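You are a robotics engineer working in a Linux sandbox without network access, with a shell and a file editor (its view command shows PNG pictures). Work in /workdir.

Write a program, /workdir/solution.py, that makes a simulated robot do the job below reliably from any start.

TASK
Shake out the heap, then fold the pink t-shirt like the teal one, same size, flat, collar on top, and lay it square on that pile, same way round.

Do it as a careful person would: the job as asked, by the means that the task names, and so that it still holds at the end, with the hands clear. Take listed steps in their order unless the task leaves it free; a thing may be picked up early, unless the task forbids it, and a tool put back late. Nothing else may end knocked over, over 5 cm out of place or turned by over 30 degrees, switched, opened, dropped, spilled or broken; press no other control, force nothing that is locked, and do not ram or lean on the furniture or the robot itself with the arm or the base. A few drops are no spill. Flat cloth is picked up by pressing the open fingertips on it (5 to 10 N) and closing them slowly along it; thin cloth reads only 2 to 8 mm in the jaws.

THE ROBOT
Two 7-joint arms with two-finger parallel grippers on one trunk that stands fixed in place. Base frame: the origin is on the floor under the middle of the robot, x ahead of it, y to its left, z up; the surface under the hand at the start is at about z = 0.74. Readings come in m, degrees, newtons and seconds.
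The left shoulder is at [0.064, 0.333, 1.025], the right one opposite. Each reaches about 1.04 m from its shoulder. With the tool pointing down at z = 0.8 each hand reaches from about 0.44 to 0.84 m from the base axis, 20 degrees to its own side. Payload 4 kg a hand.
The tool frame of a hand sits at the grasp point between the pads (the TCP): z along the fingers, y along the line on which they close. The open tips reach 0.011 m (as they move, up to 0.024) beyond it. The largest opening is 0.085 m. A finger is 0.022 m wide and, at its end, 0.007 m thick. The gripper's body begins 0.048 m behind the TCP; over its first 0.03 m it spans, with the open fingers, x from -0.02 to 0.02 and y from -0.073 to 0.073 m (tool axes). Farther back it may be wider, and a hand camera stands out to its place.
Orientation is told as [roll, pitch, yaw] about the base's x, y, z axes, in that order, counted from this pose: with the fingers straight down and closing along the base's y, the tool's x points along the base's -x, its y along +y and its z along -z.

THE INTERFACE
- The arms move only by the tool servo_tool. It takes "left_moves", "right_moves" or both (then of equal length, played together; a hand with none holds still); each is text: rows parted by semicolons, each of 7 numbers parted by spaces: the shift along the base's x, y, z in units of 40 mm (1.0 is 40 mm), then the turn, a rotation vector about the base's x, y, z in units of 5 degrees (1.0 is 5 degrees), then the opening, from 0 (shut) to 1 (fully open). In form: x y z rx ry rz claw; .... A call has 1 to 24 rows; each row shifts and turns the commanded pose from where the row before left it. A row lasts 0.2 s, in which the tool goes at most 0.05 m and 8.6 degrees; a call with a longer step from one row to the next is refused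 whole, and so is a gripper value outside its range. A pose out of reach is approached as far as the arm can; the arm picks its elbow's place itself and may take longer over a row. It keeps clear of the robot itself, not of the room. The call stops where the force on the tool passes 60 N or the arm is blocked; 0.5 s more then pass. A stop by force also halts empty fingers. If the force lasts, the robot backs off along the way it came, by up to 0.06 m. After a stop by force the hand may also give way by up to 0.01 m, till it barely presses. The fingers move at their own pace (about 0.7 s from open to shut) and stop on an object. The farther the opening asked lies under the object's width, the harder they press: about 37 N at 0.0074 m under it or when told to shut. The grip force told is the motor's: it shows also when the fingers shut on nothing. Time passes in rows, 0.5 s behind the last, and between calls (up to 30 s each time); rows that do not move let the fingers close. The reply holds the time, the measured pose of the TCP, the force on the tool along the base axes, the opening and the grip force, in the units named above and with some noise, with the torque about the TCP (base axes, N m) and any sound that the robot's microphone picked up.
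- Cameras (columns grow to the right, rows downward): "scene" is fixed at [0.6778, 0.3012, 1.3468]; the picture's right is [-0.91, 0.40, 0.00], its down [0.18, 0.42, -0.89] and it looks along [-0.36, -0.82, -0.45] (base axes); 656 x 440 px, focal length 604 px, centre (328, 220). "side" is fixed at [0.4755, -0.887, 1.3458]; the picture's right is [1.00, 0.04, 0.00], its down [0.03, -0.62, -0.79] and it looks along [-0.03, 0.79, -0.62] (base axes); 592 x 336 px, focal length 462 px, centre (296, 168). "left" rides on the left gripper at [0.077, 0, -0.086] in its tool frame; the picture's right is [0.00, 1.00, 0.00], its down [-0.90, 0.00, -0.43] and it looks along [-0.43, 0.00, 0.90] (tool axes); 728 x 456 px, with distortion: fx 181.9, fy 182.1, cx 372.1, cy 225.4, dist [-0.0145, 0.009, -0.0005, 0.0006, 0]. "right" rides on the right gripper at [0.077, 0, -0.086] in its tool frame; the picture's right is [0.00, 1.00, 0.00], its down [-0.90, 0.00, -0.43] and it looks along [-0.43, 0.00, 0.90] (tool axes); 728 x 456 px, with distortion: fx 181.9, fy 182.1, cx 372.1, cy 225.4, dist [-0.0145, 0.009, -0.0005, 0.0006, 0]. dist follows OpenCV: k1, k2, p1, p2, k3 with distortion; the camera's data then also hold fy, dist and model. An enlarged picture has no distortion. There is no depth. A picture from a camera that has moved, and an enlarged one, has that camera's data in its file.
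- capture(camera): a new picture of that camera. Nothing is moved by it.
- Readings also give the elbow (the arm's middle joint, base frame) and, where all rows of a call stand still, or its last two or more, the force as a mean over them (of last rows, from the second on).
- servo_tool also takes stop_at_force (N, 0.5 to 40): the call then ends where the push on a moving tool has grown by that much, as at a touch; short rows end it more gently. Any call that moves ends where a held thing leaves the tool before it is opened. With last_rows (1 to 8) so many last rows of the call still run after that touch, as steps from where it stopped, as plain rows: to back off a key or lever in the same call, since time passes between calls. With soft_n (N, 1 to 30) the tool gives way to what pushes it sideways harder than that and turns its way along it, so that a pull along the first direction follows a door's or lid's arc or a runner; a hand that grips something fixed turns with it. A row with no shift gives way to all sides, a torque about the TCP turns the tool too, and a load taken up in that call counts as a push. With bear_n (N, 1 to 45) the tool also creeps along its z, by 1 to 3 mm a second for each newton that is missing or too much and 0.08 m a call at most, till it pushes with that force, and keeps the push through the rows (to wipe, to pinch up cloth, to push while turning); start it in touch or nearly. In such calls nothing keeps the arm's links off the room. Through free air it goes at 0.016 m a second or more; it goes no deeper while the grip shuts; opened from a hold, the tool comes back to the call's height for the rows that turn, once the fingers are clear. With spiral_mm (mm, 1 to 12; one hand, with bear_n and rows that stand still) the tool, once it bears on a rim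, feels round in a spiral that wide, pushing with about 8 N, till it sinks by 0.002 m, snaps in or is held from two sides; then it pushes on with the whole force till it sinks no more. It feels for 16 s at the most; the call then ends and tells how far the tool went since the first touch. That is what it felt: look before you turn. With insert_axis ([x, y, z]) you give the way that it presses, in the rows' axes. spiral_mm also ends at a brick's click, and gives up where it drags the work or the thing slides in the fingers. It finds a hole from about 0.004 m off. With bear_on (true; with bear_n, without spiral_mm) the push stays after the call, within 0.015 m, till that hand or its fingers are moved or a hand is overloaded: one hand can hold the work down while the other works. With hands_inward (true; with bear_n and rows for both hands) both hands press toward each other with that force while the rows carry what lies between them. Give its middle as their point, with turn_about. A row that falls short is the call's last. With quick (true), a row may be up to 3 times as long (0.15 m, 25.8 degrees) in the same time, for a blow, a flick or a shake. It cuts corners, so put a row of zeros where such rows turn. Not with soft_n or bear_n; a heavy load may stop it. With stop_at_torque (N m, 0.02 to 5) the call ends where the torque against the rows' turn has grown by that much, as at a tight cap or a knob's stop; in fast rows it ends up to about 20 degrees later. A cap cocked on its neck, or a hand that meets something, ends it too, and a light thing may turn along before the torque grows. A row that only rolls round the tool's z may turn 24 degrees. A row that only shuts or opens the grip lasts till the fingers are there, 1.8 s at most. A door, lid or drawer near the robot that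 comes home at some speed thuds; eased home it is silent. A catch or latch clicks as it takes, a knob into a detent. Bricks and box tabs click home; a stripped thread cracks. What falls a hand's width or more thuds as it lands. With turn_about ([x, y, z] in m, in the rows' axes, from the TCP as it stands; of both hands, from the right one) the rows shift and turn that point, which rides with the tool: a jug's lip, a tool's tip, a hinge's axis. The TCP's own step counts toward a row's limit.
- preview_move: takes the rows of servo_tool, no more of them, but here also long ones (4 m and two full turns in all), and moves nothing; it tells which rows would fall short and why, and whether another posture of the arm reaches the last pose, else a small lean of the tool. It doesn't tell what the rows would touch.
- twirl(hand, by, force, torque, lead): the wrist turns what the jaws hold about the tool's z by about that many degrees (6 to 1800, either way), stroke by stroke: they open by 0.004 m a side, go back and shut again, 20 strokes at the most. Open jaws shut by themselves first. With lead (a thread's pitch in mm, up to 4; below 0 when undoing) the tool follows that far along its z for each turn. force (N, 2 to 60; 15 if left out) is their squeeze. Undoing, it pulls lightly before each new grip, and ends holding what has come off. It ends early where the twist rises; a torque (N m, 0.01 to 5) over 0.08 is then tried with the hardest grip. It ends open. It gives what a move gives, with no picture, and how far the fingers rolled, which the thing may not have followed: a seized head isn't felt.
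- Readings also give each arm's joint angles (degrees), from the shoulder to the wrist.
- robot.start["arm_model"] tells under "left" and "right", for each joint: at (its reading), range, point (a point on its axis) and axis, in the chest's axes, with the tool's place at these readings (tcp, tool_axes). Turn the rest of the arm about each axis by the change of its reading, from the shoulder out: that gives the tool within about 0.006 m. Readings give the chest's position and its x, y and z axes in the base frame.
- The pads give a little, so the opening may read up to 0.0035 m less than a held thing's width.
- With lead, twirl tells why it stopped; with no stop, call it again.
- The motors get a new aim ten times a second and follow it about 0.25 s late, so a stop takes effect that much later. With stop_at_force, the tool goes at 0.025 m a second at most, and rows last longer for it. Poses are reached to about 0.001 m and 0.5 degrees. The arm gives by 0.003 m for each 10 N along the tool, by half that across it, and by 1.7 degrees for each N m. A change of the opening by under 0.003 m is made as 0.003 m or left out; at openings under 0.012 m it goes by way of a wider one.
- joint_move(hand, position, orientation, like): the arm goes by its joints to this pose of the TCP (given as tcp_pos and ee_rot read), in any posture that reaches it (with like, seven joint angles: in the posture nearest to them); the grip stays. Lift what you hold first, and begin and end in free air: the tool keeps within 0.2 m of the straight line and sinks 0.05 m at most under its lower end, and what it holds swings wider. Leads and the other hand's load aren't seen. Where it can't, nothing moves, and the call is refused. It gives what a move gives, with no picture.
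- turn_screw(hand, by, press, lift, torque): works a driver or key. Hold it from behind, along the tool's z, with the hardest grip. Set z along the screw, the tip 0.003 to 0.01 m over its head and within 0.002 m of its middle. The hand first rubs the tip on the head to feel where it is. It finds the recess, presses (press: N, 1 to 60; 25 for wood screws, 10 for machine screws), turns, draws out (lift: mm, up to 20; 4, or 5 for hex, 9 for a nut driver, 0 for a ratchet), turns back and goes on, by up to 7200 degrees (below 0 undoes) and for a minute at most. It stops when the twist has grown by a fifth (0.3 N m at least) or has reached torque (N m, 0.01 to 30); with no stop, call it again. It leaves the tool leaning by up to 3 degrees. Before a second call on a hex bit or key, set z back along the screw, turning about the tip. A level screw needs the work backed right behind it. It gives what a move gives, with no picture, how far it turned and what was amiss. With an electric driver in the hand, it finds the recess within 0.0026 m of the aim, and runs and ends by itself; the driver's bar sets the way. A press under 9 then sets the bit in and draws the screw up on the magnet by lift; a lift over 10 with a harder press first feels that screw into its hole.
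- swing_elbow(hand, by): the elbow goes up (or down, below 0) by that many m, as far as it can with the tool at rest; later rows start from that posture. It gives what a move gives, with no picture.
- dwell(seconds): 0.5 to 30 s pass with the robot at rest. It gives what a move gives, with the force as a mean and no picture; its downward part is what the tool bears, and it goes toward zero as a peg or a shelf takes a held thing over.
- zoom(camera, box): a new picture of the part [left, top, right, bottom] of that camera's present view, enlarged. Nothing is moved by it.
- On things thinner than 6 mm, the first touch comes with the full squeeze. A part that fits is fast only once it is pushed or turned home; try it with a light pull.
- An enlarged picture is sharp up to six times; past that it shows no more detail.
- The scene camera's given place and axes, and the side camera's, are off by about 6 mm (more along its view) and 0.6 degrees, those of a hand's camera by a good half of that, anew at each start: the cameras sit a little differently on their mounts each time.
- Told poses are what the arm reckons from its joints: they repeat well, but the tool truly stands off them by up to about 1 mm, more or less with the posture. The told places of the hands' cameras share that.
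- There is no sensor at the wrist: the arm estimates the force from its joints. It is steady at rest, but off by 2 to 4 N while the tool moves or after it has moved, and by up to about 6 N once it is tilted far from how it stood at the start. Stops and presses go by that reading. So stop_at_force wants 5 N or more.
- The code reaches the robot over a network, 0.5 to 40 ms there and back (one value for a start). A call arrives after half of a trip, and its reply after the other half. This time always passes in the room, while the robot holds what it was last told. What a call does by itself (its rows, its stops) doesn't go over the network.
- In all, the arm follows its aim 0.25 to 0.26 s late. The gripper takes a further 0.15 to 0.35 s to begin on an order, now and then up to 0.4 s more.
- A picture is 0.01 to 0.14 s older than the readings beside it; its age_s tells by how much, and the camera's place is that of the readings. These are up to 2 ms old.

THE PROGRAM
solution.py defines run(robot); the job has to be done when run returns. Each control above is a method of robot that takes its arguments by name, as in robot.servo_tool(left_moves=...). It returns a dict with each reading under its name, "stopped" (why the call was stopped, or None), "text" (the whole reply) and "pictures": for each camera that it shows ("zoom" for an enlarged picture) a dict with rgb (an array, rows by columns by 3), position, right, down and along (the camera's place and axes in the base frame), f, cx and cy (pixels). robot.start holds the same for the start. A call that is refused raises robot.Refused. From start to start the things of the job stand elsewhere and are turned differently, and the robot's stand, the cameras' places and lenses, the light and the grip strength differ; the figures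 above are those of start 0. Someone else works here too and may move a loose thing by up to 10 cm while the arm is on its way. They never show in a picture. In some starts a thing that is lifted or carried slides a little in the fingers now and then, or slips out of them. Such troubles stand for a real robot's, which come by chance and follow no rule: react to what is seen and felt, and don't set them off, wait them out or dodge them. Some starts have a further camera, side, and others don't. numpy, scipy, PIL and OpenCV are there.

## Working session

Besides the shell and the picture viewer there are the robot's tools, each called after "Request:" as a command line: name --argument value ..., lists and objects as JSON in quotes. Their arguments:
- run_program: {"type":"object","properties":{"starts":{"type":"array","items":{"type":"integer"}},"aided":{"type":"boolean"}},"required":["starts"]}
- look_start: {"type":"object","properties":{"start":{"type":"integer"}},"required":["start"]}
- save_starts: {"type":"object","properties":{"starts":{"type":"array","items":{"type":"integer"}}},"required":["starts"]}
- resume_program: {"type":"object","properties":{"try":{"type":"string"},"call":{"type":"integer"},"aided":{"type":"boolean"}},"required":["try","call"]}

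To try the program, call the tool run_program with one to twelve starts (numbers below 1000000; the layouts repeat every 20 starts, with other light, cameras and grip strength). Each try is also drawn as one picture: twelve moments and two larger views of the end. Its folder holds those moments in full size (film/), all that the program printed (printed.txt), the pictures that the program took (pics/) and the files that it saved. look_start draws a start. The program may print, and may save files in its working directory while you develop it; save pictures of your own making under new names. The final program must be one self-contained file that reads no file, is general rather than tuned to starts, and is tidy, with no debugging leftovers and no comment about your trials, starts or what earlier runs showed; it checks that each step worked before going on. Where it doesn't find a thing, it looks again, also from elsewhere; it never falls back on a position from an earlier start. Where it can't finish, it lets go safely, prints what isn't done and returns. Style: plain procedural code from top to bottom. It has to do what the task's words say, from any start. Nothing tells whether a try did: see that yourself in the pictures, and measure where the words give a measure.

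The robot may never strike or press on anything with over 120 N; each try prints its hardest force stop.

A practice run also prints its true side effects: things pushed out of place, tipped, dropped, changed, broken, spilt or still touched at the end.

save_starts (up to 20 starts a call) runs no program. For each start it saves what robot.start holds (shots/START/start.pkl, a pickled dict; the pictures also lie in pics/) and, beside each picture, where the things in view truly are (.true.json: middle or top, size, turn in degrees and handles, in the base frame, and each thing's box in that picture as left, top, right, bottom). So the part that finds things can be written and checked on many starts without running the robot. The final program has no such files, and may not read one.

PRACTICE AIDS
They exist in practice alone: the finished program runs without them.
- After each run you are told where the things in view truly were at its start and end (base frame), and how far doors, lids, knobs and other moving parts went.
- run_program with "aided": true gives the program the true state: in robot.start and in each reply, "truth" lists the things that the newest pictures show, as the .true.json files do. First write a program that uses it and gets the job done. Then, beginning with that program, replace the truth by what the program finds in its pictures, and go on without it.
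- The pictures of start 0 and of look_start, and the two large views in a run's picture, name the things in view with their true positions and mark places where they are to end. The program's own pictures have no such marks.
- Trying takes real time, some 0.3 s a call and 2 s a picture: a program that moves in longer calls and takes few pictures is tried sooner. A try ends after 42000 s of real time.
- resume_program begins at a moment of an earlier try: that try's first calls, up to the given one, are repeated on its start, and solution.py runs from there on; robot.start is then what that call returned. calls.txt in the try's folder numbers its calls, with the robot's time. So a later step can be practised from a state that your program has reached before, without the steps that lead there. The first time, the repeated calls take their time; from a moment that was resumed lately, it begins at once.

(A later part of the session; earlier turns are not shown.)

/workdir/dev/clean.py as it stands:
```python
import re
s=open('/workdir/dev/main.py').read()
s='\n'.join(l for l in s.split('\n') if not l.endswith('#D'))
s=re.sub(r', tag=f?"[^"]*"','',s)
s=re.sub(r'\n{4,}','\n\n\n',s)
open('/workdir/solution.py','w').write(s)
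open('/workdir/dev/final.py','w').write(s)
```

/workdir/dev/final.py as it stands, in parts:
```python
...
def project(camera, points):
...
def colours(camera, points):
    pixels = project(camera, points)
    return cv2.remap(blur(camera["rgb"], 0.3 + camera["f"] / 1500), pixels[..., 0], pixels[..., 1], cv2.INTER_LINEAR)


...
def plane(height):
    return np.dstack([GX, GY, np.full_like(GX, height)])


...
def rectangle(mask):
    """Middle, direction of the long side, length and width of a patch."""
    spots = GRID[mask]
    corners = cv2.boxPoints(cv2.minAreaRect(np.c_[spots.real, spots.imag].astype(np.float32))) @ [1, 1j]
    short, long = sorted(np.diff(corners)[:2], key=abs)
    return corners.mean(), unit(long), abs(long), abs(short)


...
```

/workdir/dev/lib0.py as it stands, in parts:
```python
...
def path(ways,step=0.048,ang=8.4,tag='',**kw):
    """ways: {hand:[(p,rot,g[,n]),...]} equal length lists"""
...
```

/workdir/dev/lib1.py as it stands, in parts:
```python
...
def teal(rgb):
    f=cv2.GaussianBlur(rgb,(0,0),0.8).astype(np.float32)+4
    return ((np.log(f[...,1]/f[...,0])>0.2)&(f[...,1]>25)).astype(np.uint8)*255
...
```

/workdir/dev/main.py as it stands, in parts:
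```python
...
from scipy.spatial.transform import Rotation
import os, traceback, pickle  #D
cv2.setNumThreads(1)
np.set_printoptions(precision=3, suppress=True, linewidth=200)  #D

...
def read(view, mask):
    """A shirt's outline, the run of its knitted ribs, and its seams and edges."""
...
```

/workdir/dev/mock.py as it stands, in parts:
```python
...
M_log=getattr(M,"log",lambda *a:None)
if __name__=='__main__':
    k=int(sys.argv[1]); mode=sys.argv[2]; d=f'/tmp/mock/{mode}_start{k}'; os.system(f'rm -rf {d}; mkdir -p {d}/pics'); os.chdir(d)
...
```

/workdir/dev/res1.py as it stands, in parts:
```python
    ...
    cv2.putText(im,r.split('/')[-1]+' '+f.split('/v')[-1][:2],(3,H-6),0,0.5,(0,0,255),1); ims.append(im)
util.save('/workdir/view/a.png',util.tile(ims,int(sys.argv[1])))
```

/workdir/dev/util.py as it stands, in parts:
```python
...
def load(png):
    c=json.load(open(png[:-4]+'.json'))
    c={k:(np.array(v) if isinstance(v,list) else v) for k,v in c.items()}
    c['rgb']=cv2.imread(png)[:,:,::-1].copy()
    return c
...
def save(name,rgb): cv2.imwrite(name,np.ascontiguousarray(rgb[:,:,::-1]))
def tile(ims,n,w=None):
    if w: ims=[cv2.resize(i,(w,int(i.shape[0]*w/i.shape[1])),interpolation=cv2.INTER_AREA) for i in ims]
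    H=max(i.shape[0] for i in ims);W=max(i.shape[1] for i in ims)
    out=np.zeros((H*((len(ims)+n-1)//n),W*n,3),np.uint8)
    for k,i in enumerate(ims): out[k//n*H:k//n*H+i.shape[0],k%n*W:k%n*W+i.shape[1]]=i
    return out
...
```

```bash
cd /workdir; python3 - <<'E'
s=open('/workdir/dev/main.py').read()
s=s.replace("import os, traceback, pickle  #D\ncv2.setNumThreads(1)","import os, traceback, pickle  #D\n\ncv2.setNumThreads(1)")
open('/workdir/dev/main.py','w').write(s)
E
python3 dev/clean.py; cp dev/main.py dev/main_r8.py; cp solution.py dev/final_B.py; python3 -c "import solution; print('ok')"; rm -rf __pycache__; sed -n 5,14p solution.py; md5sum solution.py
```

```text
ok
"""
import time

import cv2
import numpy as np
from scipy.spatial.transform import Rotation

cv2.setNumThreads(1)

HANDS = ("left", "right")
9ae9bdafc4165ae37657f1f06f7963e6  solution.py
```

Request:
run_program --starts '[112,113,114,115,116,117,118,119,120,121,122,123]' --aided false

```text
start 112: the program ran to its end; ended at 3112 s after 1574 calls; force stops 0; side effects: none; picture: runs/025_start112/film.png
truly, at the start (base frame, m): pink t-shirt middle [0.554, -0.418, 0.783], its own corners (two of the hem, then the upper outer ends) [[0.442, -0.388, 0.742], [0.498, -0.421, 0.741], [0.525, -0.546, 0.751], [0.491, -0.462, 0.741]], the middle of its top edge [0.619, -0.459, 0.763], 13% lying open; folded teal t-shirt middle [0.455, -0.013, 0.769], turned -90.0 degrees; folded grey t-shirt middle [0.472, -0.01, 0.749], turned -92.0 degrees
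truly, at the end (base frame, m): pink t-shirt middle [0.435, -0.002, 0.793], its own corners (two of the hem, then the upper outer ends) [[0.561, 0.036, 0.784], [0.583, -0.026, 0.781], [0.526, 0.06, 0.81], [0.424, -0.053, 0.78]], the middle of its top edge [0.614, 0.016, 0.781], 27% lying open; folded teal t-shirt middle [0.455, -0.013, 0.769], turned -90.0 degrees; folded grey t-shirt middle [0.472, -0.01, 0.749], turned -92.0 degrees
t no cloth
Looking again, because the fingers got no cloth
Looking again, because the fingers got no cloth
Looking again, because the fingers got no cloth
Looking again, because the fingers got no cloth
Looking again, because the fingers got no cloth
Looking again, because the fingers got no cloth
Looking again, because the fingers got no cloth
Looking again, because the fingers got no cloth
Looking again, because the fingers got no cloth
Looking again, because the fingers got no cloth
Looking again, because the fingers got no cloth
Looking again, because the fingers got no cloth
Looking again, because the fingers got no cloth
Looking again, because the fingers got no cloth
Looking again, because the fingers got no cloth
Looking again, because the fingers got no cloth
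Looking again, because the fingers got no cloth
Looking again, because the fingers got no cloth
Looking again, because the fingers got no cloth
Looking again, because the fingers got no cloth
Looking again, because the fingers got no cloth
Looking again, because the fingers got no cloth
Looking again, because the fingers got no cloth
Looking again, because the fingers got no cloth
Looking again, because the fingers got no cloth
Looking again, because the fingers got no cloth
Looking again, because the fingers got no cloth
Looking again, because the fingers got no cloth
Looking again, because the fingers got no cloth
Looking again, because the cloth is not in the fingers
Looking again, because the fingers got no cloth
Looking again, because the fingers got no cloth
Looking again, because the fingers got no cloth
Looking again, because the fingers got no cloth
Looking again, because the fingers got no cloth
Looking again, because the fingers got no cloth
Looking again, because the fingers got no cloth
Looking again, because the fingers got no cloth
Looking again, because the fingers got no cloth
Looking again, because the fingers got no cloth
Looking again, because the fingers got no cloth
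Looking again, because the fingers got no cloth
Looking again, because the fingers got no cloth
Looking again, because the fingers got no cloth
Looking again, because the fingers got no cloth
Looking again, because the fingers got no cloth
Looking again, because the fingers got no cloth
Looking again, because the fingers got no cloth
Looking again, because the fingers got no cloth
Looking again, because the fingers got no cloth
Looking again, because the fingers got no cloth
Not done: the shirt is not folded

start 113: the program ran to its end; ended at 560 s after 321 calls; force stops 0; side effects: none; picture: runs/025_start113/film.png
truly, at the start (base frame, m): pink t-shirt middle [0.569, -0.419, 0.783], its own corners (two of the hem, then the upper outer ends) [[0.545, -0.306, 0.742], [0.54, -0.37, 0.741], [0.441, -0.45, 0.751], [0.501, -0.382, 0.741]], the middle of its top edge [0.56, -0.496, 0.763], 13% lying open; folded teal t-shirt middle [0.582, -0.086, 0.769], turned -84.0 degrees; folded grey t-shirt middle [0.596, -0.075, 0.749], turned -87.0 degrees
truly, at the end (base frame, m): pink t-shirt middle [0.559, -0.089, 0.793], its own corners (two of the hem, then the upper outer ends) [[0.662, -0.111, 0.783], [0.737, -0.182, 0.781], [0.614, -0.011, 0.812], [0.603, -0.138, 0.78]], the middle of its top edge [0.735, -0.068, 0.781], 27% lying open
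The shirt lies flat; folding it.
On the pile: edges off by -5, 1, 5 and -0 mm, 13 mm sticking out, collar 1 mm aside: neat
Done.

start 114: the program ran to its end; ended at 666 s after 389 calls; force stops 0; side effects: none; picture: runs/025_start114/film.png
truly, at the start (base frame, m): pink t-shirt middle [0.556, -0.443, 0.783], its own corners (two of the hem, then the upper outer ends) [[0.618, -0.54, 0.742], [0.6, -0.479, 0.741], [0.664, -0.369, 0.751], [0.633, -0.454, 0.741]], the middle of its top edge [0.536, -0.369, 0.763], 13% lying open; folded teal t-shirt middle [0.557, -0.047, 0.769], turned -70.0 degrees; folded grey t-shirt middle [0.567, -0.041, 0.749], turned -73.0 degrees
truly, at the end (base frame, m): pink t-shirt middle [0.55, -0.067, 0.79], its own corners (two of the hem, then the upper outer ends) [[0.658, 0.006, 0.783], [0.732, -0.111, 0.786], [0.613, -0.001, 0.802], [0.63, -0.109, 0.78]], the middle of its top edge [0.717, -0.003, 0.781], 28% lying open; folded teal t-shirt middle [0.558, -0.044, 0.769], turned -70.0 degrees
truly, parts that move: light switch rocker turns from -7 (shut) to 7 (open) degrees: 7 at the start, 7 to 7 on the way, 7 at the end
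The shirt lies flat; folding it.
On the pile: edges off by -7, 1, 9 and -12 mm, 11 mm sticking out, collar 41 mm aside: the collar is not on top in the middle; it is creased
On the pile: edges off by -6, 2, 9 and -15 mm, 11 mm sticking out, collar 43 mm aside: the collar is not on top in the middle
On the pile: edges off by -6, 3, 9 and -17 mm, 10 mm sticking out, collar 44 mm aside: the collar is not on top in the middle
The shirt lies flat; folding it.
On the pile: edges off by 5, -0, 19 and -10 mm, 15 mm sticking out, collar 1 mm aside: neat
Done.

start 115: the program ran to its end; ended at 610 s after 357 calls; force stops 0; side effects: none; picture: runs/025_start115/film.png
truly, at the start (base frame, m): pink t-shirt middle [0.552, -0.441, 0.783], its own corners (two of the hem, then the upper outer ends) [[0.583, -0.552, 0.742], [0.584, -0.488, 0.741], [0.678, -0.402, 0.751], [0.622, -0.474, 0.741]], the middle of its top edge [0.555, -0.364, 0.763], 13% lying open; folded teal t-shirt middle [0.542, -0.03, 0.769], turned -101.0 degrees; folded grey t-shirt middle [0.557, -0.027, 0.749], turned -104.0 degrees
truly, at the end (base frame, m): pink t-shirt middle [0.513, -0.027, 0.791], its own corners (two of the hem, then the upper outer ends) [[0.597, -0.051, 0.785], [0.66, -0.152, 0.781], [0.591, 0.025, 0.799], [0.544, -0.091, 0.78]], the middle of its top edge [0.699, -0.068, 0.781], 28% lying open; folded teal t-shirt middle [0.542, -0.03, 0.769], turned -101.0 degrees
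The shirt lies flat; folding it.
On the pile: edges off by 3, 12, 3 and -2 mm, 17 mm sticking out, collar 2 mm aside: a part sticks out
On the pile: edges off by 1, 12, 7 and -8 mm, 11 mm sticking out, collar -5 mm aside: neat
Done.

start 116: the program ran to its end; ended at 1899 s after 1146 calls; force stops 0; side effects: none; picture: runs/025_start116/film.png
truly, at the start (base frame, m): pink t-shirt middle [0.561, -0.417, 0.783], its own corners (two of the hem, then the upper outer ends) [[0.478, -0.336, 0.742], [0.51, -0.392, 0.741], [0.473, -0.514, 0.751], [0.484, -0.424, 0.741]], the middle of its top edge [0.597, -0.484, 0.763], 13% lying open; folded teal t-shirt middle [0.508, 0.05, 0.769], turned -89.0 degrees; folded grey t-shirt middle [0.525, 0.055, 0.749], turned -91.0 degrees
truly, at the end (base frame, m): pink t-shirt middle [0.478, 0.05, 0.793], its own corners (two of the hem, then the upper outer ends) [[0.576, 0.053, 0.791], [0.643, -0.023, 0.781], [0.553, 0.131, 0.795], [0.518, 0.009, 0.78]], the middle of its top edge [0.669, 0.055, 0.781], 28% lying open; folded teal t-shirt middle [0.508, 0.049, 0.769], turned -89.0 degrees
truly, parts that move: light switch rocker turns from -7 (shut) to 7 (open) degrees: 7 at the start, 7 to 7 on the way, 7 at the end
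The shirt lies flat; folding it.
On the pile: edges off by 15, 35, -5 and 1 mm, 27 mm sticking out, collar -18 mm aside: it is not square on the pile; its size is off; a part sticks out
The shirt lies flat; folding it.
On the pile: edges off by 16, 12, 16 and 4 mm, 15 mm sticking out, collar 16 mm aside: its size is off; a part sticks out; it is creased
On the pile: edges off by 15, 14, 22 and -2 mm, 15 mm sticking out, collar 10 mm aside: its size is off; a part sticks out; it is creased
On the pile: edges off by 13, 14, 23 and -9 mm, 14 mm sticking out, collar 2 mm aside: it is not square on the pile; its size is off
The shirt lies flat; folding it.
Looking again, because the collar does not lie in the middle
The shirt lies flat; folding it.
Looking again, because the collar does not lie in the middle
The shirt lies flat; folding it.
Looking again, because the collar does not lie in the middle
Looking again, because stopped in row 1 (right hand): the held thing left the tool; the commanded pose is now the measured one
The shirt lies flat; folding it.
On the pile: edges off by -0, 21, -1 and 1 mm, 18 mm sticking out, collar 9 mm aside: a part sticks out
On the pile: edges off by -1, 23, 1 and -5 mm, 17 mm sticking out, collar 3 mm aside: a part sticks out
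On the pile: edges off by -1, 23, 3 and -10 mm, 14 mm sticking out, collar -3 mm aside: neat
Done.

start 117: the program ran to its end; ended at 338 s after 197 calls; force stops 0; side effects: none; picture: runs/025_start117/film.png
truly, at the start (base frame, m): pink t-shirt middle [0.57, -0.42, 0.783], its own corners (two of the hem, then the upper outer ends) [[0.562, -0.305, 0.742], [0.548, -0.368, 0.741], [0.439, -0.434, 0.751], [0.508, -0.374, 0.741]], the middle of its top edge [0.552, -0.495, 0.763], 13% lying open; folded teal t-shirt middle [0.578, 0.038, 0.769], turned -88.0 degrees; folded grey t-shirt middle [0.595, 0.044, 0.749], turned -91.0 degrees
truly, at the end (base frame, m): pink t-shirt middle [0.549, 0.036, 0.792], its own corners (two of the hem, then the upper outer ends) [[0.654, 0.043, 0.785], [0.71, -0.07, 0.781], [0.612, 0.106, 0.794], [0.607, -0.006, 0.78]], the middle of its top edge [0.738, 0.051, 0.781], 28% lying open; folded teal t-shirt middle [0.578, 0.038, 0.769], turned -88.0 degrees
truly, parts that move: light switch rocker turns from -7 (shut) to 7 (open) degrees: 7 at the start, 7 to 7 on the way, 7 at the end
The shirt lies flat; folding it.
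On the pile: edges off by -3, 15, 14 and -1 mm, 14 mm sticking out, collar 8 mm aside: neat
Done.

start 118: the program ran to its end; ended at 837 s after 491 calls; force stops 0; side effects: none; picture: runs/025_start118/film.png
truly, at the start (base frame, m): pink t-shirt middle [0.558, -0.427, 0.781], its own corners (two of the hem, then the upper outer ends) [[0.677, -0.349, 0.742], [0.571, -0.439, 0.741], [0.551, -0.312, 0.743], [0.662, -0.422, 0.741]], the middle of its top edge [0.462, -0.53, 0.749], 13% lying open; folded teal t-shirt middle [0.54, -0.057, 0.769], turned -73.0 degrees; folded grey t-shirt middle [0.551, -0.049, 0.749], turned -75.0 degrees
truly, at the end (base frame, m): pink t-shirt middle [0.547, -0.058, 0.796], its own corners (two of the hem, then the upper outer ends) [[0.612, -0.111, 0.787], [0.719, -0.161, 0.764], [0.59, 0.027, 0.803], [0.613, -0.073, 0.78]], the middle of its top edge [0.718, 0.003, 0.778], 29% lying open; folded teal t-shirt middle [0.542, -0.057, 0.769], turned -74.0 degrees
truly, parts that move: light switch rocker turns from -7 (shut) to 7 (open) degrees: 7 at the start, 7 to 7 on the way, 7 at the end
The shirt lies flat; folding it.
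On the pile: edges off by 22, 9, -6 and 18 mm, 31 mm sticking out, collar -22 mm aside: it is not square on the pile; its size is off; a part sticks out; the collar is not on top in the middle
The shirt lies flat; folding it.
On the pile: edges off by 20, -13, 12 and -10 mm, 8 mm sticking out, collar 12 mm aside: it is creased
On the pile: edges off by 22, -10, 11 and -14 mm, 7 mm sticking out, collar 8 mm aside: neat
Done.

start 119: the program ran to its end; ended at 811 s after 488 calls; force stops 0; side effects: none; picture: runs/025_start119/film.png
truly, at the start (base frame, m): pink t-shirt middle [0.57, -0.44, 0.783], its own corners (two of the hem, then the upper outer ends) [[0.685, -0.43, 0.742], [0.622, -0.418, 0.741], [0.555, -0.309, 0.751], [0.615, -0.377, 0.741]], the middle of its top edge [0.495, -0.422, 0.763], 13% lying open; folded teal t-shirt middle [0.511, 0.013, 0.769], turned -92.0 degrees; folded grey t-shirt middle [0.528, 0.014, 0.749], turned -95.0 degrees
truly, at the end (base frame, m): pink t-shirt middle [0.483, 0.006, 0.79], its own corners (two of the hem, then the upper outer ends) [[0.589, 0.003, 0.782], [0.64, -0.083, 0.781], [0.556, 0.067, 0.795], [0.521, -0.051, 0.78]], the middle of its top edge [0.669, -0.002, 0.781], 29% lying open; folded teal t-shirt middle [0.511, 0.013, 0.769], turned -92.0 degrees; folded grey t-shirt middle [0.528, 0.014, 0.749], turned -95.0 degrees
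The shirt lies flat; folding it.
On the pile: edges off by -3, 12, 9 and -3 mm, 15 mm sticking out, collar 1 mm aside: a part sticks out
On the pile: edges off by -1, 14, 17 and -11 mm, 13 mm sticking out, collar -4 mm aside: neat
Done.

start 120: the program ran to its end; ended at 1270 s after 767 calls; force stops 0; side effects: none; picture: runs/025_start120/film.png
truly, at the start (base frame, m): pink t-shirt middle [0.567, -0.441, 0.783], its own corners (two of the hem, then the upper outer ends) [[0.682, -0.456, 0.742], [0.623, -0.43, 0.741], [0.58, -0.31, 0.751], [0.625, -0.389, 0.741]], the middle of its top edge [0.498, -0.409, 0.763], 13% lying open; folded teal t-shirt middle [0.568, -0.032, 0.769], turned -89.0 degrees; folded grey t-shirt middle [0.585, -0.027, 0.749], turned -92.0 degrees
truly, at the end (base frame, m): pink t-shirt middle [0.537, -0.023, 0.793], its own corners (two of the hem, then the upper outer ends) [[0.638, -0.012, 0.782], [0.677, -0.123, 0.782], [0.635, 0.02, 0.797], [0.558, -0.061, 0.78]], the middle of its top edge [0.737, 0.0, 0.781], 28% lying open; folded teal t-shirt middle [0.569, -0.029, 0.769], turned -90.0 degrees
The shirt lies flat; folding it.
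On the pile: edges off by 17, 1, -8 and 14 mm, 9 mm sticking out, collar 23 mm aside: its size is off; a part sticks out; the collar is not on top in the middle; it is creased
On the pile: edges off by 15, 1, -6 and 11 mm, 10 mm sticking out, collar 20 mm aside: a part sticks out; the collar is not on top in the middle; it is creased
On the pile: edges off by 13, 2, 1 and 5 mm, 9 mm sticking out, collar 13 mm aside: a part sticks out
The shirt lies flat; folding it.
On the pile: edges off by 11, 24, -8 and 2 mm, 18 mm sticking out, collar -2 mm aside: it is not square on the pile; its size is off; a part sticks out
On the pile: edges off by 13, 26, -5 and -4 mm, 15 mm sticking out, collar -7 mm aside: it is not square on the pile; its size is off
Looking again, because stopped in row 7 (left hand): the held thing left the tool; the commanded pose is now the measured one
The shirt lies flat; folding it.
On the pile: edges off by 7, 5, -9 and -1 mm, 11 mm sticking out, collar 1 mm aside: it is creased
On the pile: edges off by 3, 7, -6 and -5 mm, 11 mm sticking out, collar -0 mm aside: it is creased
On the pile: edges off by 3, 7, -3 and -7 mm, 13 mm sticking out, collar -11 mm aside: it is creased
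The shirt lies flat; folding it.
On the pile: edges off by 6, 24, -3 and 4 mm, 23 mm sticking out, collar 11 mm aside: it is not square on the pile; its size is off; a part sticks out
Not done: it is not square on the pile; its size is off; a part sticks out

start 121: the program ran to its end; ended at 303 s after 179 calls; force stops 0; side effects: none; picture: runs/025_start121/film.png
truly, at the start (base frame, m): pink t-shirt middle [0.562, -0.433, 0.781], its own corners (two of the hem, then the upper outer ends) [[0.425, -0.475, 0.742], [0.552, -0.418, 0.741], [0.535, -0.546, 0.743], [0.46, -0.408, 0.741]], the middle of its top edge [0.682, -0.362, 0.749], 13% lying open; folded teal t-shirt middle [0.497, -0.03, 0.769], turned -98.0 degrees; folded grey t-shirt middle [0.513, -0.03, 0.749], turned -101.0 degrees
truly, at the end (base frame, m): pink t-shirt middle [0.479, -0.032, 0.79], its own corners (two of the hem, then the upper outer ends) [[0.636, -0.02, 0.79], [0.629, -0.08, 0.783], [0.567, 0.029, 0.8], [0.489, -0.096, 0.78]], the middle of its top edge [0.659, -0.051, 0.784], 27% lying open; folded teal t-shirt middle [0.497, -0.03, 0.769], turned -98.0 degrees; folded grey t-shirt middle [0.513, -0.03, 0.749], turned -101.0 degrees
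The shirt lies flat; folding it.
On the pile: edges off by 2, -3, 5 and -7 mm, 6 mm sticking out, collar 5 mm aside: neat
Done.

start 122: the program ran to its end; ended at 1025 s after 608 calls; force stops 0; side effects: none; picture: runs/025_start122/film.png
truly, at the start (base frame, m): pink t-shirt middle [0.562, -0.433, 0.781], its own corners (two of the hem, then the upper outer ends) [[0.425, -0.474, 0.742], [0.552, -0.418, 0.741], [0.535, -0.545, 0.743], [0.46, -0.408, 0.741]], the middle of its top edge [0.682, -0.362, 0.749], 13% lying open; folded teal t-shirt middle [0.552, -0.091, 0.769], turned -67.0 degrees; folded grey t-shirt middle [0.562, -0.088, 0.749], turned -70.0 degrees
truly, at the end (base frame, m): pink t-shirt middle [0.54, -0.107, 0.791], its own corners (two of the hem, then the upper outer ends) [[0.622, -0.055, 0.786], [0.711, -0.128, 0.784], [0.599, -0.03, 0.805], [0.614, -0.125, 0.78]], the middle of its top edge [0.709, -0.025, 0.781], 30% lying open; folded teal t-shirt middle [0.552, -0.091, 0.769], turned -67.0 degrees
Looking again, because the cloth is not in the fingers
Looking again, because the low end did not come down on the table
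Looking again, because the low end did not come down on the table
Looking again, because the low end did not come down on the table
The shirt lies flat; folding it.
On the pile: edges off by 7, 9, 11 and -7 mm, 13 mm sticking out, collar 9 mm aside: neat
Done.

start 123: the program ran to its end; ended at 1099 s after 628 calls; force stops 0; side effects: none; picture: runs/025_start123/film.png
truly, at the start (base frame, m): pink t-shirt middle [0.548, -0.435, 0.783], its own corners (two of the hem, then the upper outer ends) [[0.511, -0.544, 0.742], [0.547, -0.491, 0.741], [0.674, -0.472, 0.751], [0.588, -0.501, 0.741]], the middle of its top edge [0.593, -0.373, 0.763], 13% lying open; folded teal t-shirt middle [0.526, -0.009, 0.769], turned -104.0 degrees; folded grey t-shirt middle [0.541, -0.004, 0.749], turned -107.0 degrees
truly, at the end (base frame, m): pink t-shirt middle [0.518, 0.002, 0.798], its own corners (two of the hem, then the upper outer ends) [[0.592, -0.063, 0.783], [0.627, -0.13, 0.781], [0.597, 0.051, 0.804], [0.54, -0.045, 0.781]], the middle of its top edge [0.693, -0.045, 0.781], 27% lying open; folded teal t-shirt middle [0.526, -0.009, 0.769], turned -104.0 degrees; folded grey t-shirt middle [0.541, -0.004, 0.749], turned -107.0 degrees
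The shirt lies flat; folding it.
Looking again, because the collar does not lie in the middle
The shirt lies flat; folding it.
On the pile: edges off by 9, 16, 12 and -5 mm, 20 mm sticking out, collar 4 mm aside: its size is off; a part sticks out; it is creased
On the pile: edges off by 9, 16, 16 and -9 mm, 19 mm sticking out, collar -3 mm aside: its size is off; a part sticks out
On the pile: edges off by 8, 18, 19 and -12 mm, 20 mm sticking out, collar -9 mm aside: its size is off; a part sticks out
The shirt lies flat; folding it.
On the pile: edges off by 5, -14, 6 and 2 mm, 13 mm sticking out, collar -14 mm aside: neat
Done.
```

```bash
cd /workdir; for r in runs/025_*; do echo $r $(ls $r/pics | wc -l) $(stat -c %y $r/printed.txt | cut -c12-19) $(tail -1 $r/calls.txt); done; cat runs/025_start112/printed.txt | uniq -c
```

```text
runs/025_start112 454 20:49:18 1574 3112.1 s servo_tool
runs/025_start113 222 15:40:03 321 559.7 s zoom
runs/025_start114 284 16:08:36 389 666.4 s zoom
runs/025_start115 246 16:03:33 357 609.9 s zoom
runs/025_start116 778 21:41:55 1146 1898.7 s zoom
runs/025_start117 146 14:03:26 197 338.2 s zoom
runs/025_start118 340 17:04:35 491 837.3 s zoom
runs/025_start119 324 16:52:00 488 811.3 s zoom
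runs/025_start120 542 19:15:13 767 1270.5 s zoom
runs/025_start121 132 13:56:18 179 302.9 s zoom
runs/025_start122 384 18:52:04 608 1025.4 s zoom
runs/025_start123 440 18:31:26 628 1099.0 s zoom
      1 The shirt lies flat; folding it.
      3 On the pile: edges off by -5, 7, -5 and 9 mm, 18 mm sticking out, collar 18 mm aside: a part sticks out; it is creased
     39 Looking again, because the fingers got no cloth
      1 Looking again, because the cloth is not in the fingers
     21 Looking again, because the fingers got no cloth
      1 Not done: the shirt is not folded
```

View /workdir/runs/025_start112/film.png

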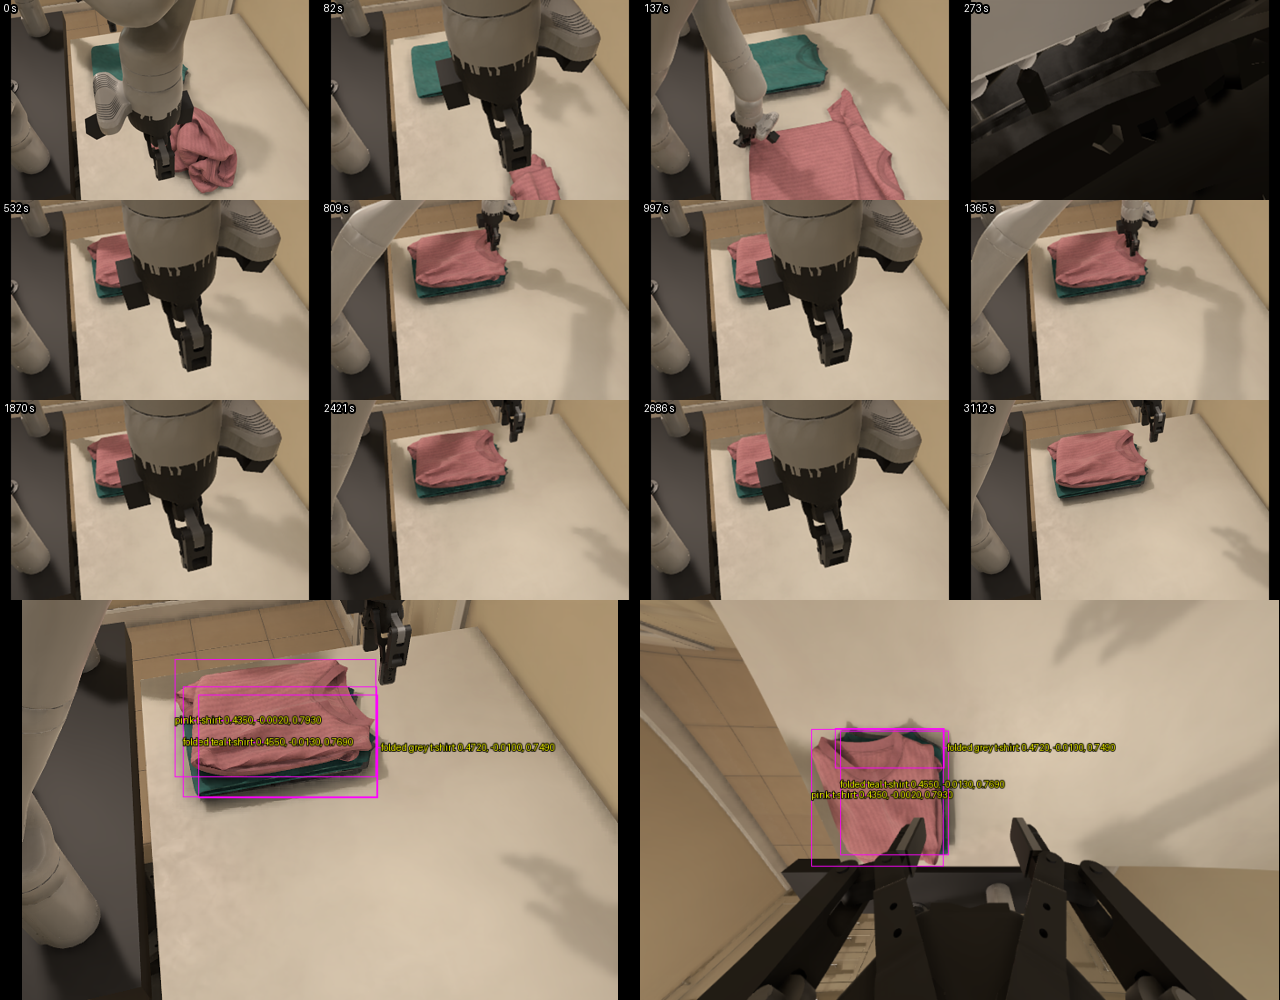

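```bash
cd /workdir; cat > dev/views.py <<'E'
"""Rebuild the plan views of a clean run from its pictures."""
import sys,glob,json,os,pickle; sys.path.insert(0,'/workdir/dev')
import numpy as np, cv2, draw, util
import final as M
def cam(f):
    c=json.load(open(f[:-4]+'.json')); c={k:(np.array(v) if isinstance(v,list) else v) for k,v in c.items()}
    c['rgb']=cv2.imread(f)[...,::-1].copy(); return c
def groups(run):
    fs=sorted(glob.glob(run+'/pics/*.png'),key=lambda f:int(os.path.basename(f).split('_')[0])); G=[]
    for f in fs:
        if os.path.basename(f).startswith('000'): continue
        if 'zoom' in f: G[-1].append(f)
        else: G.append([f])
    return G
def view(g,height):
    points=M.plane(height); v=M.colours(cam(g[0]),points)
    for f in g[1:]:
        close=cam(f); px=M.project(close,points); shown=((px>2)&(px<np.array(close['rgb'].shape[1::-1])-3)).all(-1)
        sharp=M.colours(close,points)[shown]; v[shown]=sharp*np.median((v[shown]+1)/(sharp+1),axis=0)
    return v
TEAL={112:(.455,-.013,-90),113:(.582,-.086,-84),114:(.558,-.044,-70),115:(.542,-.03,-101),116:(.508,.049,-89),117:(.578,.038,-88),118:(.542,-.057,-74),119:(.511,.013,-92),120:(.569,-.029,-90),121:(.497,-.03,-98),122:(.552,-.091,-67),123:(.526,-.009,-104)}
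if os.path.exists('/workdir/dev/teal.json'): TEAL.update({int(k):v for k,v in json.load(open('/workdir/dev/teal.json')).items()})
def framed(v,k,W,text):
    x,y,a=TEAL[k]; mid=complex(x,y); ax=np.exp(1j*np.radians(a+90)); S=W/0.44
    H=int(0.50*S); u,w=np.meshgrid(np.arange(W),np.arange(H)); z=mid+ax*((H/2-w)/S+1j*(W/2-u)/S)
    im=cv2.remap(np.clip(v,0,255).astype(np.uint8),((z.imag-M.Y0)/M.RES).astype(np.float32),((z.real-M.X0)/M.RES).astype(np.float32),cv2.INTER_CUBIC)
    im=np.clip(im*(190/np.percentile(im,90)),0,255).astype(np.uint8)
    for g,c in((0,(255,255,0)),(0.025,(255,0,0))):
        cv2.rectangle(im,(int(W/2-(.143+g)*S),int(H/2-(.186+g)*S)),(int(W/2+(.143+g)*S),int(H/2+(.186+g)*S)),c,1)
    cv2.putText(im,text,(3,H-6),0,0.5,(0,0,255),1); return im
def results(run):
    return [g for g in groups(run) if len(g)==5 and 'left' in g[0]]
if __name__=='__main__':
    n,W,mode=int(sys.argv[1]),int(sys.argv[2]),sys.argv[3]; ims=[]
    for run in sys.argv[4:]:
        k=int(run.split('start')[-1]); R=results(run); num=lambda g:int(os.path.basename(g[0]).split('_')[0])
        if mode=='last': R=R[-1:]
        if mode=='first': R=[g for i,g in enumerate(R) if i==0 or num(g)-num(R[i-1])>40]
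        for g in R: ims.append(framed(view(g,0.785),k,W,f'{k} {num(g)}'))
    util.save('/workdir/view/a.png',util.tile(ims,n))
E
cat runs/025_start113/pics/005_left.json; echo; python3 dev/views.py 4 400 last runs/025_*; for k in 112 113 117 121; do sed -n 1,20p runs/025_start$k/calls.txt | awk '{printf "%s:%s ",$2,substr($4,1,2)}'; echo; done
```

```text
{"position": [0.5072, -0.0005, 1.2829], "right": [0.0032, -1.0, 0.0008], "down": [-0.936, -0.0027, 0.3519], "along": [-0.3519, -0.0019, -0.936], "f": 181.9, "cx": 372.1, "cy": 225.4, "fy": 182.1, "dist": [-0.0145, 0.009, -0.0005, 0.0006, 0], "model": "radial", "age_s": 0.033}
9.9:jo 19.2:jo 19.2:ca 19.4:zo 19.6:ca 21.4:se 23.3:se 26.2:se 27.4:se 29.2:se 30.9:se 32.8:se 34.0:se 35.0:se 37.5:jo 39.0:se 41.5:jo 43.8:se 43.8:ca 44.0:zo 
9.9:jo 19.1:jo 19.1:ca 19.4:zo 19.6:ca 21.5:se 23.4:se 26.3:se 27.5:se 28.5:se 30.7:se 32.6:se 36.3:se 37.6:se 38.8:se 41.6:jo 43.1:se 45.6:jo 47.1:se 47.2:ca 
9.5:jo 19.0:jo 19.0:ca 19.2:zo 19.4:ca 21.2:se 23.1:se 26.0:se 27.2:se 29.0:se 30.4:se 32.5:se 35.8:se 36.9:se 39.5:jo 41.2:se 43.7:jo 46.0:se 46.0:ca 46.1:zo 
10.1:jo 19.2:jo 19.2:ca 19.4:zo 19.6:ca 22.3:se 24.9:se 27.9:se 29.1:se 30.9:se 32.5:se 34.4:se 37.7:se 39.4:se 42.0:jo 44.5:se 47.1:jo 49.6:se 49.6:ca 49.8:zo 
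```

View /workdir/view/a.png

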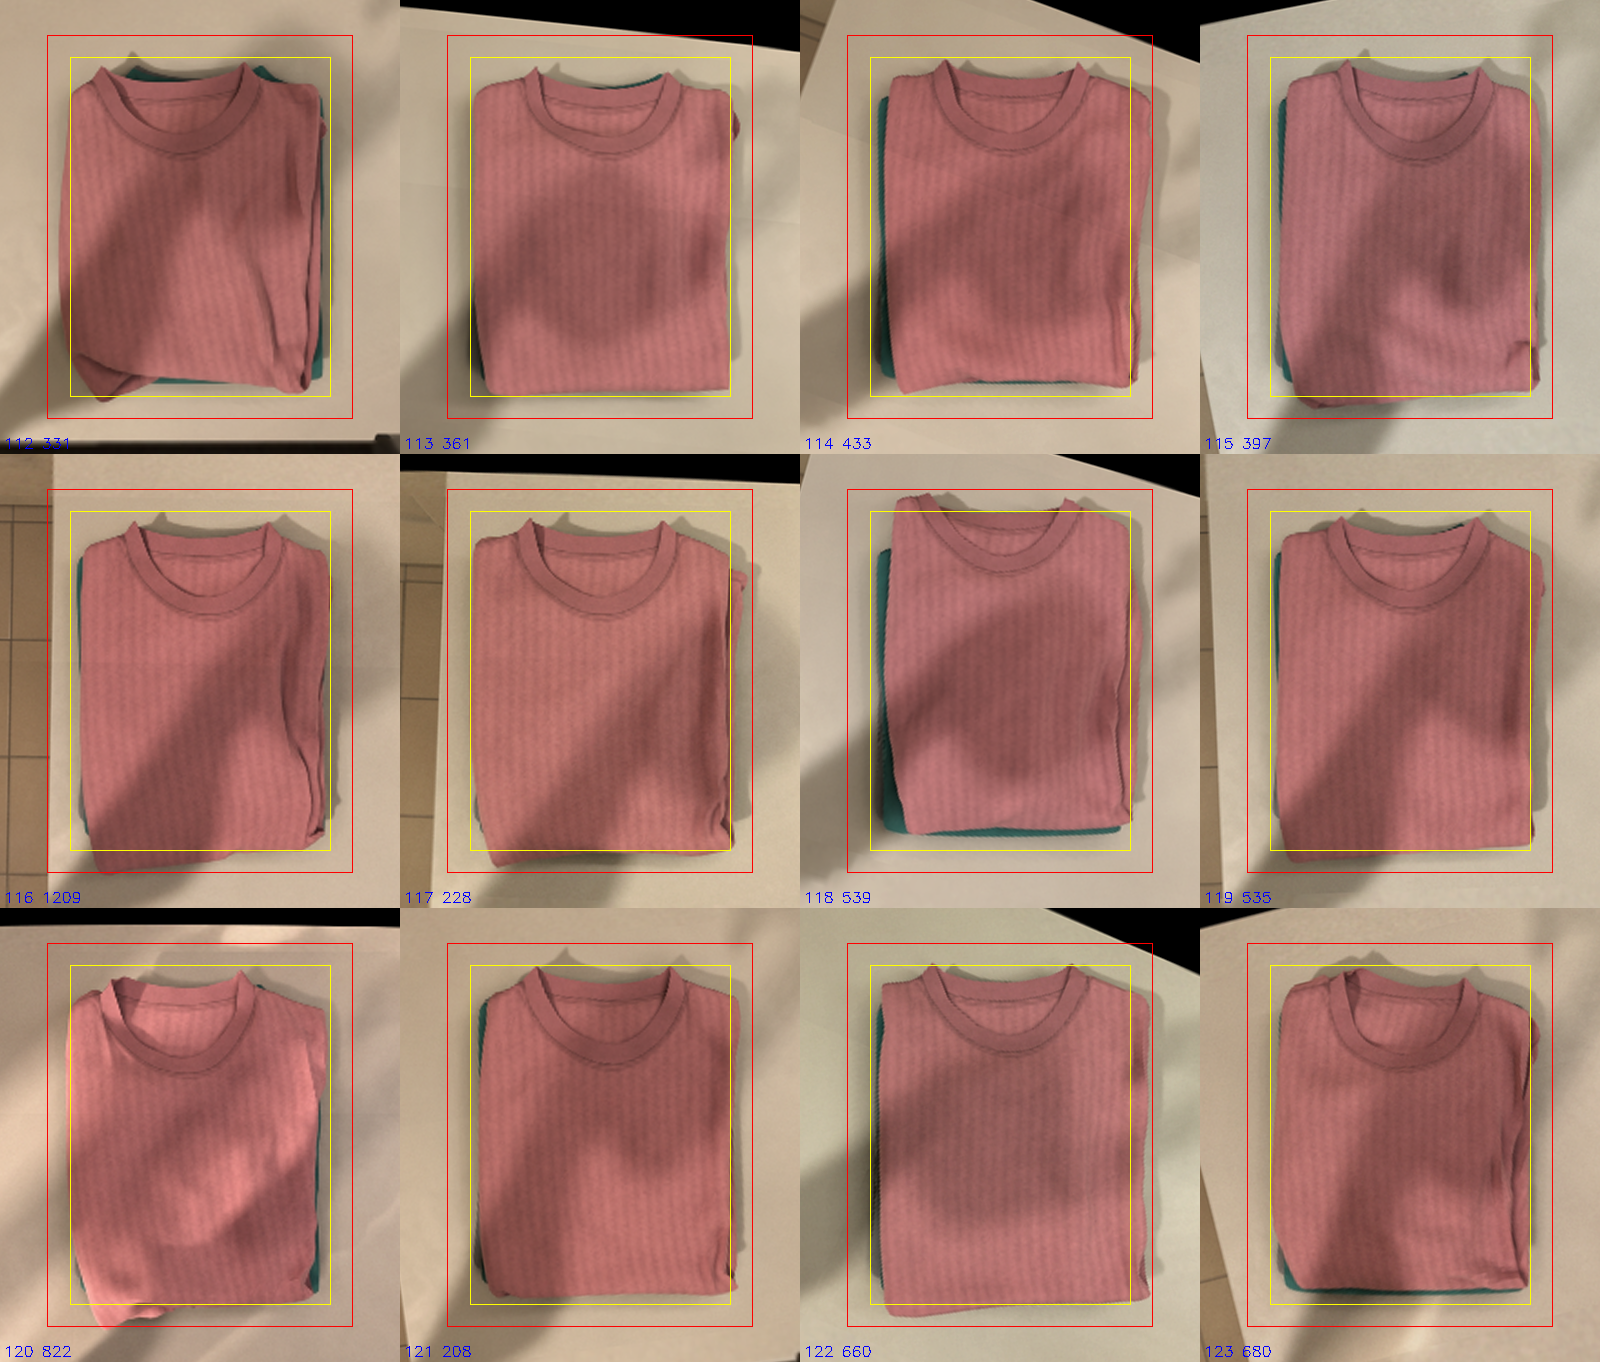

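```bash
cd /workdir; python3 dev/views.py 7 280 first runs/025_*; grep -h -B4 "felt" runs/024_start6[0-3]/log.txt | cut -c1-150 | head -48; grep -h felt runs/02[2-4]*/log.txt | sort | uniq -c
```

```text
     r:[0.4203, -0.8, 0.7638] F[-0.5, 2.6, 2.6] w0.0 g23.5 q[-54, 55, -2, 73, 2, 52, -1] [-52.   0.   0.]
[feel 12r] real 4 sim 28.4 (+1.2) stopped in row 3 (right hand): the force on the tool changed by as much as was asked; the commanded pose now lies on
     r:[0.4202, -0.7999, 0.7638] F[0.7, 1.4, -0.2] w0.0 g23.6 q[-54, 55, -2, 73, 2, 52, -1] [-52.   0.   0.]
     SHORT 0.024 ["stopped in row 3 (right hand): the force on the tool changed by as much as was asked; the commanded pose now lies on the row's line
  felt 0.74
--
     l:[0.51, -0.0296, 0.8024] F[-0.1, 0.5, 1.3] w0.0 g16.5 q[22, 54, -32, 75, 30, 59, -20] [-39.   0.   0.]
[feel 12r] real 8 sim 37.2 (+1.3) stopped in row 3 (left hand): the force on the tool changed by as much as was asked; the commanded pose now lies on 
     l:[0.5098, -0.0294, 0.8015] F[-0.7, 1.1, 2.2] w0.0 g22.2 q[22, 55, -32, 75, 30, 59, -20] [-39.   0.   0.]
     SHORT 0.022 ["stopped in row 3 (left hand): the force on the tool changed by as much as was asked; the commanded pose now lies on the row's line,
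  felt 0.778
--
     r:[0.4201, -0.8001, 0.7636] F[-0.5, 0.5, 2.7] w0.0 g24.0 q[-54, 55, -2, 73, 2, 52, -1] [-52.   0.   0.]
[feel 12r] real 4 sim 28.0 (+1.3) stopped in row 4 (right hand): the force on the tool changed by as much as was asked; the commanded pose now lies on
     r:[0.42, -0.8, 0.7637] F[0.1, -0.7, -0.5] w0.0 g23.8 q[-54, 55, -2, 73, 2, 52, -1] [-52.   0.   0.]
     SHORT 0.024 ["stopped in row 4 (right hand): the force on the tool changed by as much as was asked; the commanded pose now lies on the row's line
  felt 0.74
--
     l:[0.4531, -0.0367, 0.8022] F[1.8, -0.5, 1.0] w0.0 g20.6 q[25, 50, -32, 85, 31, 53, -23] [-44.   0.   0.]
[feel 12r] real 6 sim 38.0 (+1.1) stopped in row 3 (left hand): the force on the tool changed by as much as was asked; the commanded pose now lies on 
     l:[0.4529, -0.0363, 0.8019] F[2.1, 0.5, 1.8] w0.0 g19.8 q[25, 50, -32, 85, 30, 53, -22] [-44.   0.   0.]
     SHORT 0.022 ["stopped in row 3 (left hand): the force on the tool changed by as much as was asked; the commanded pose now lies on the row's line,
  felt 0.778
--
     r:[0.4201, -0.8, 0.7642] F[0.2, 0.9, 3.7] w0.0 g22.2 q[-54, 55, -3, 73, 3, 52, -1] [-52.   0.   0.]
[feel 12r] real 2 sim 28.1 (+1.2) stopped in row 3 (right hand): the force on the tool changed by as much as was asked; the commanded pose now lies on
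     r:[0.42, -0.7998, 0.7642] F[0.6, 1.1, 1.4] w0.0 g22.4 q[-54, 55, -3, 73, 3, 52, -1] [-52.   0.   0.]
     SHORT 0.024 ["stopped in row 3 (right hand): the force on the tool changed by as much as was asked; the commanded pose now lies on the row's line
  felt 0.74
--
     l:[0.502, -0.0883, 0.8026] F[-1.6, 0.3, 1.0] w0.0 g22.1 q[29, 58, -33, 66, 31, 64, -18] [-44.   0.   0.]
[feel 12r] real 9 sim 36.7 (+1.4) stopped in row 4 (left hand): the force on the tool changed by as much as was asked; the commanded pose now lies on 
     l:[0.5021, -0.0889, 0.8013] F[-1.3, 0.9, 2.1] w0.0 g18.0 q[29, 58, -32, 66, 31, 64, -18] [-44.   0.   0.]
     SHORT 0.021 ["stopped in row 4 (left hand): the force on the tool changed by as much as was asked; the commanded pose now lies on the row's line,
  felt 0.777
--
     r:[0.4207, -0.7999, 0.7638] F[2.8, 1.4, 3.1] w0.0 g29.7 q[-54, 55, -3, 73, 3, 52, -2] [-52.   0.   0.]
[feel 12r] real 4 sim 29.2 (+1.1) stopped in row 3 (right hand): the force on the tool changed by as much as was asked; the commanded pose now lies on
     r:[0.4206, -0.7997, 0.7638] F[2.7, 1.0, 0.8] w0.0 g29.9 q[-54, 55, -3, 73, 3, 52, -2] [-52.   0.   0.]
     SHORT 0.024 ["stopped in row 3 (right hand): the force on the tool changed by as much as was asked; the commanded pose now lies on the row's line
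  felt 0.74
--
     l:[0.4752, -0.0138, 0.8028] F[0.4, 2.4, 1.6] w0.0 g27.4 q[22, 51, -32, 84, 31, 54, -23] [-40.   0.   0.]
[feel 12r] real 9 sim 39.0 (+1.4) stopped in row 5 (left hand): the force on the tool changed by as much as was asked; the commanded pose now lies on 
     l:[0.4755, -0.0138, 0.8009] F[-1.1, 0.8, 4.4] w0.0 g26.9 q[22, 51, -32, 84, 31, 54, -23] [-40.   0.   0.]
     SHORT 0.021 ["stopped in row 5 (left hand): the force on the tool changed by as much as was asked; the commanded pose now lies on the row's line,
  felt 0.777
      6   felt 0.739
     27   felt 0.74
      3   felt 0.741
     14   felt 0.777
     22   felt 0.778
```

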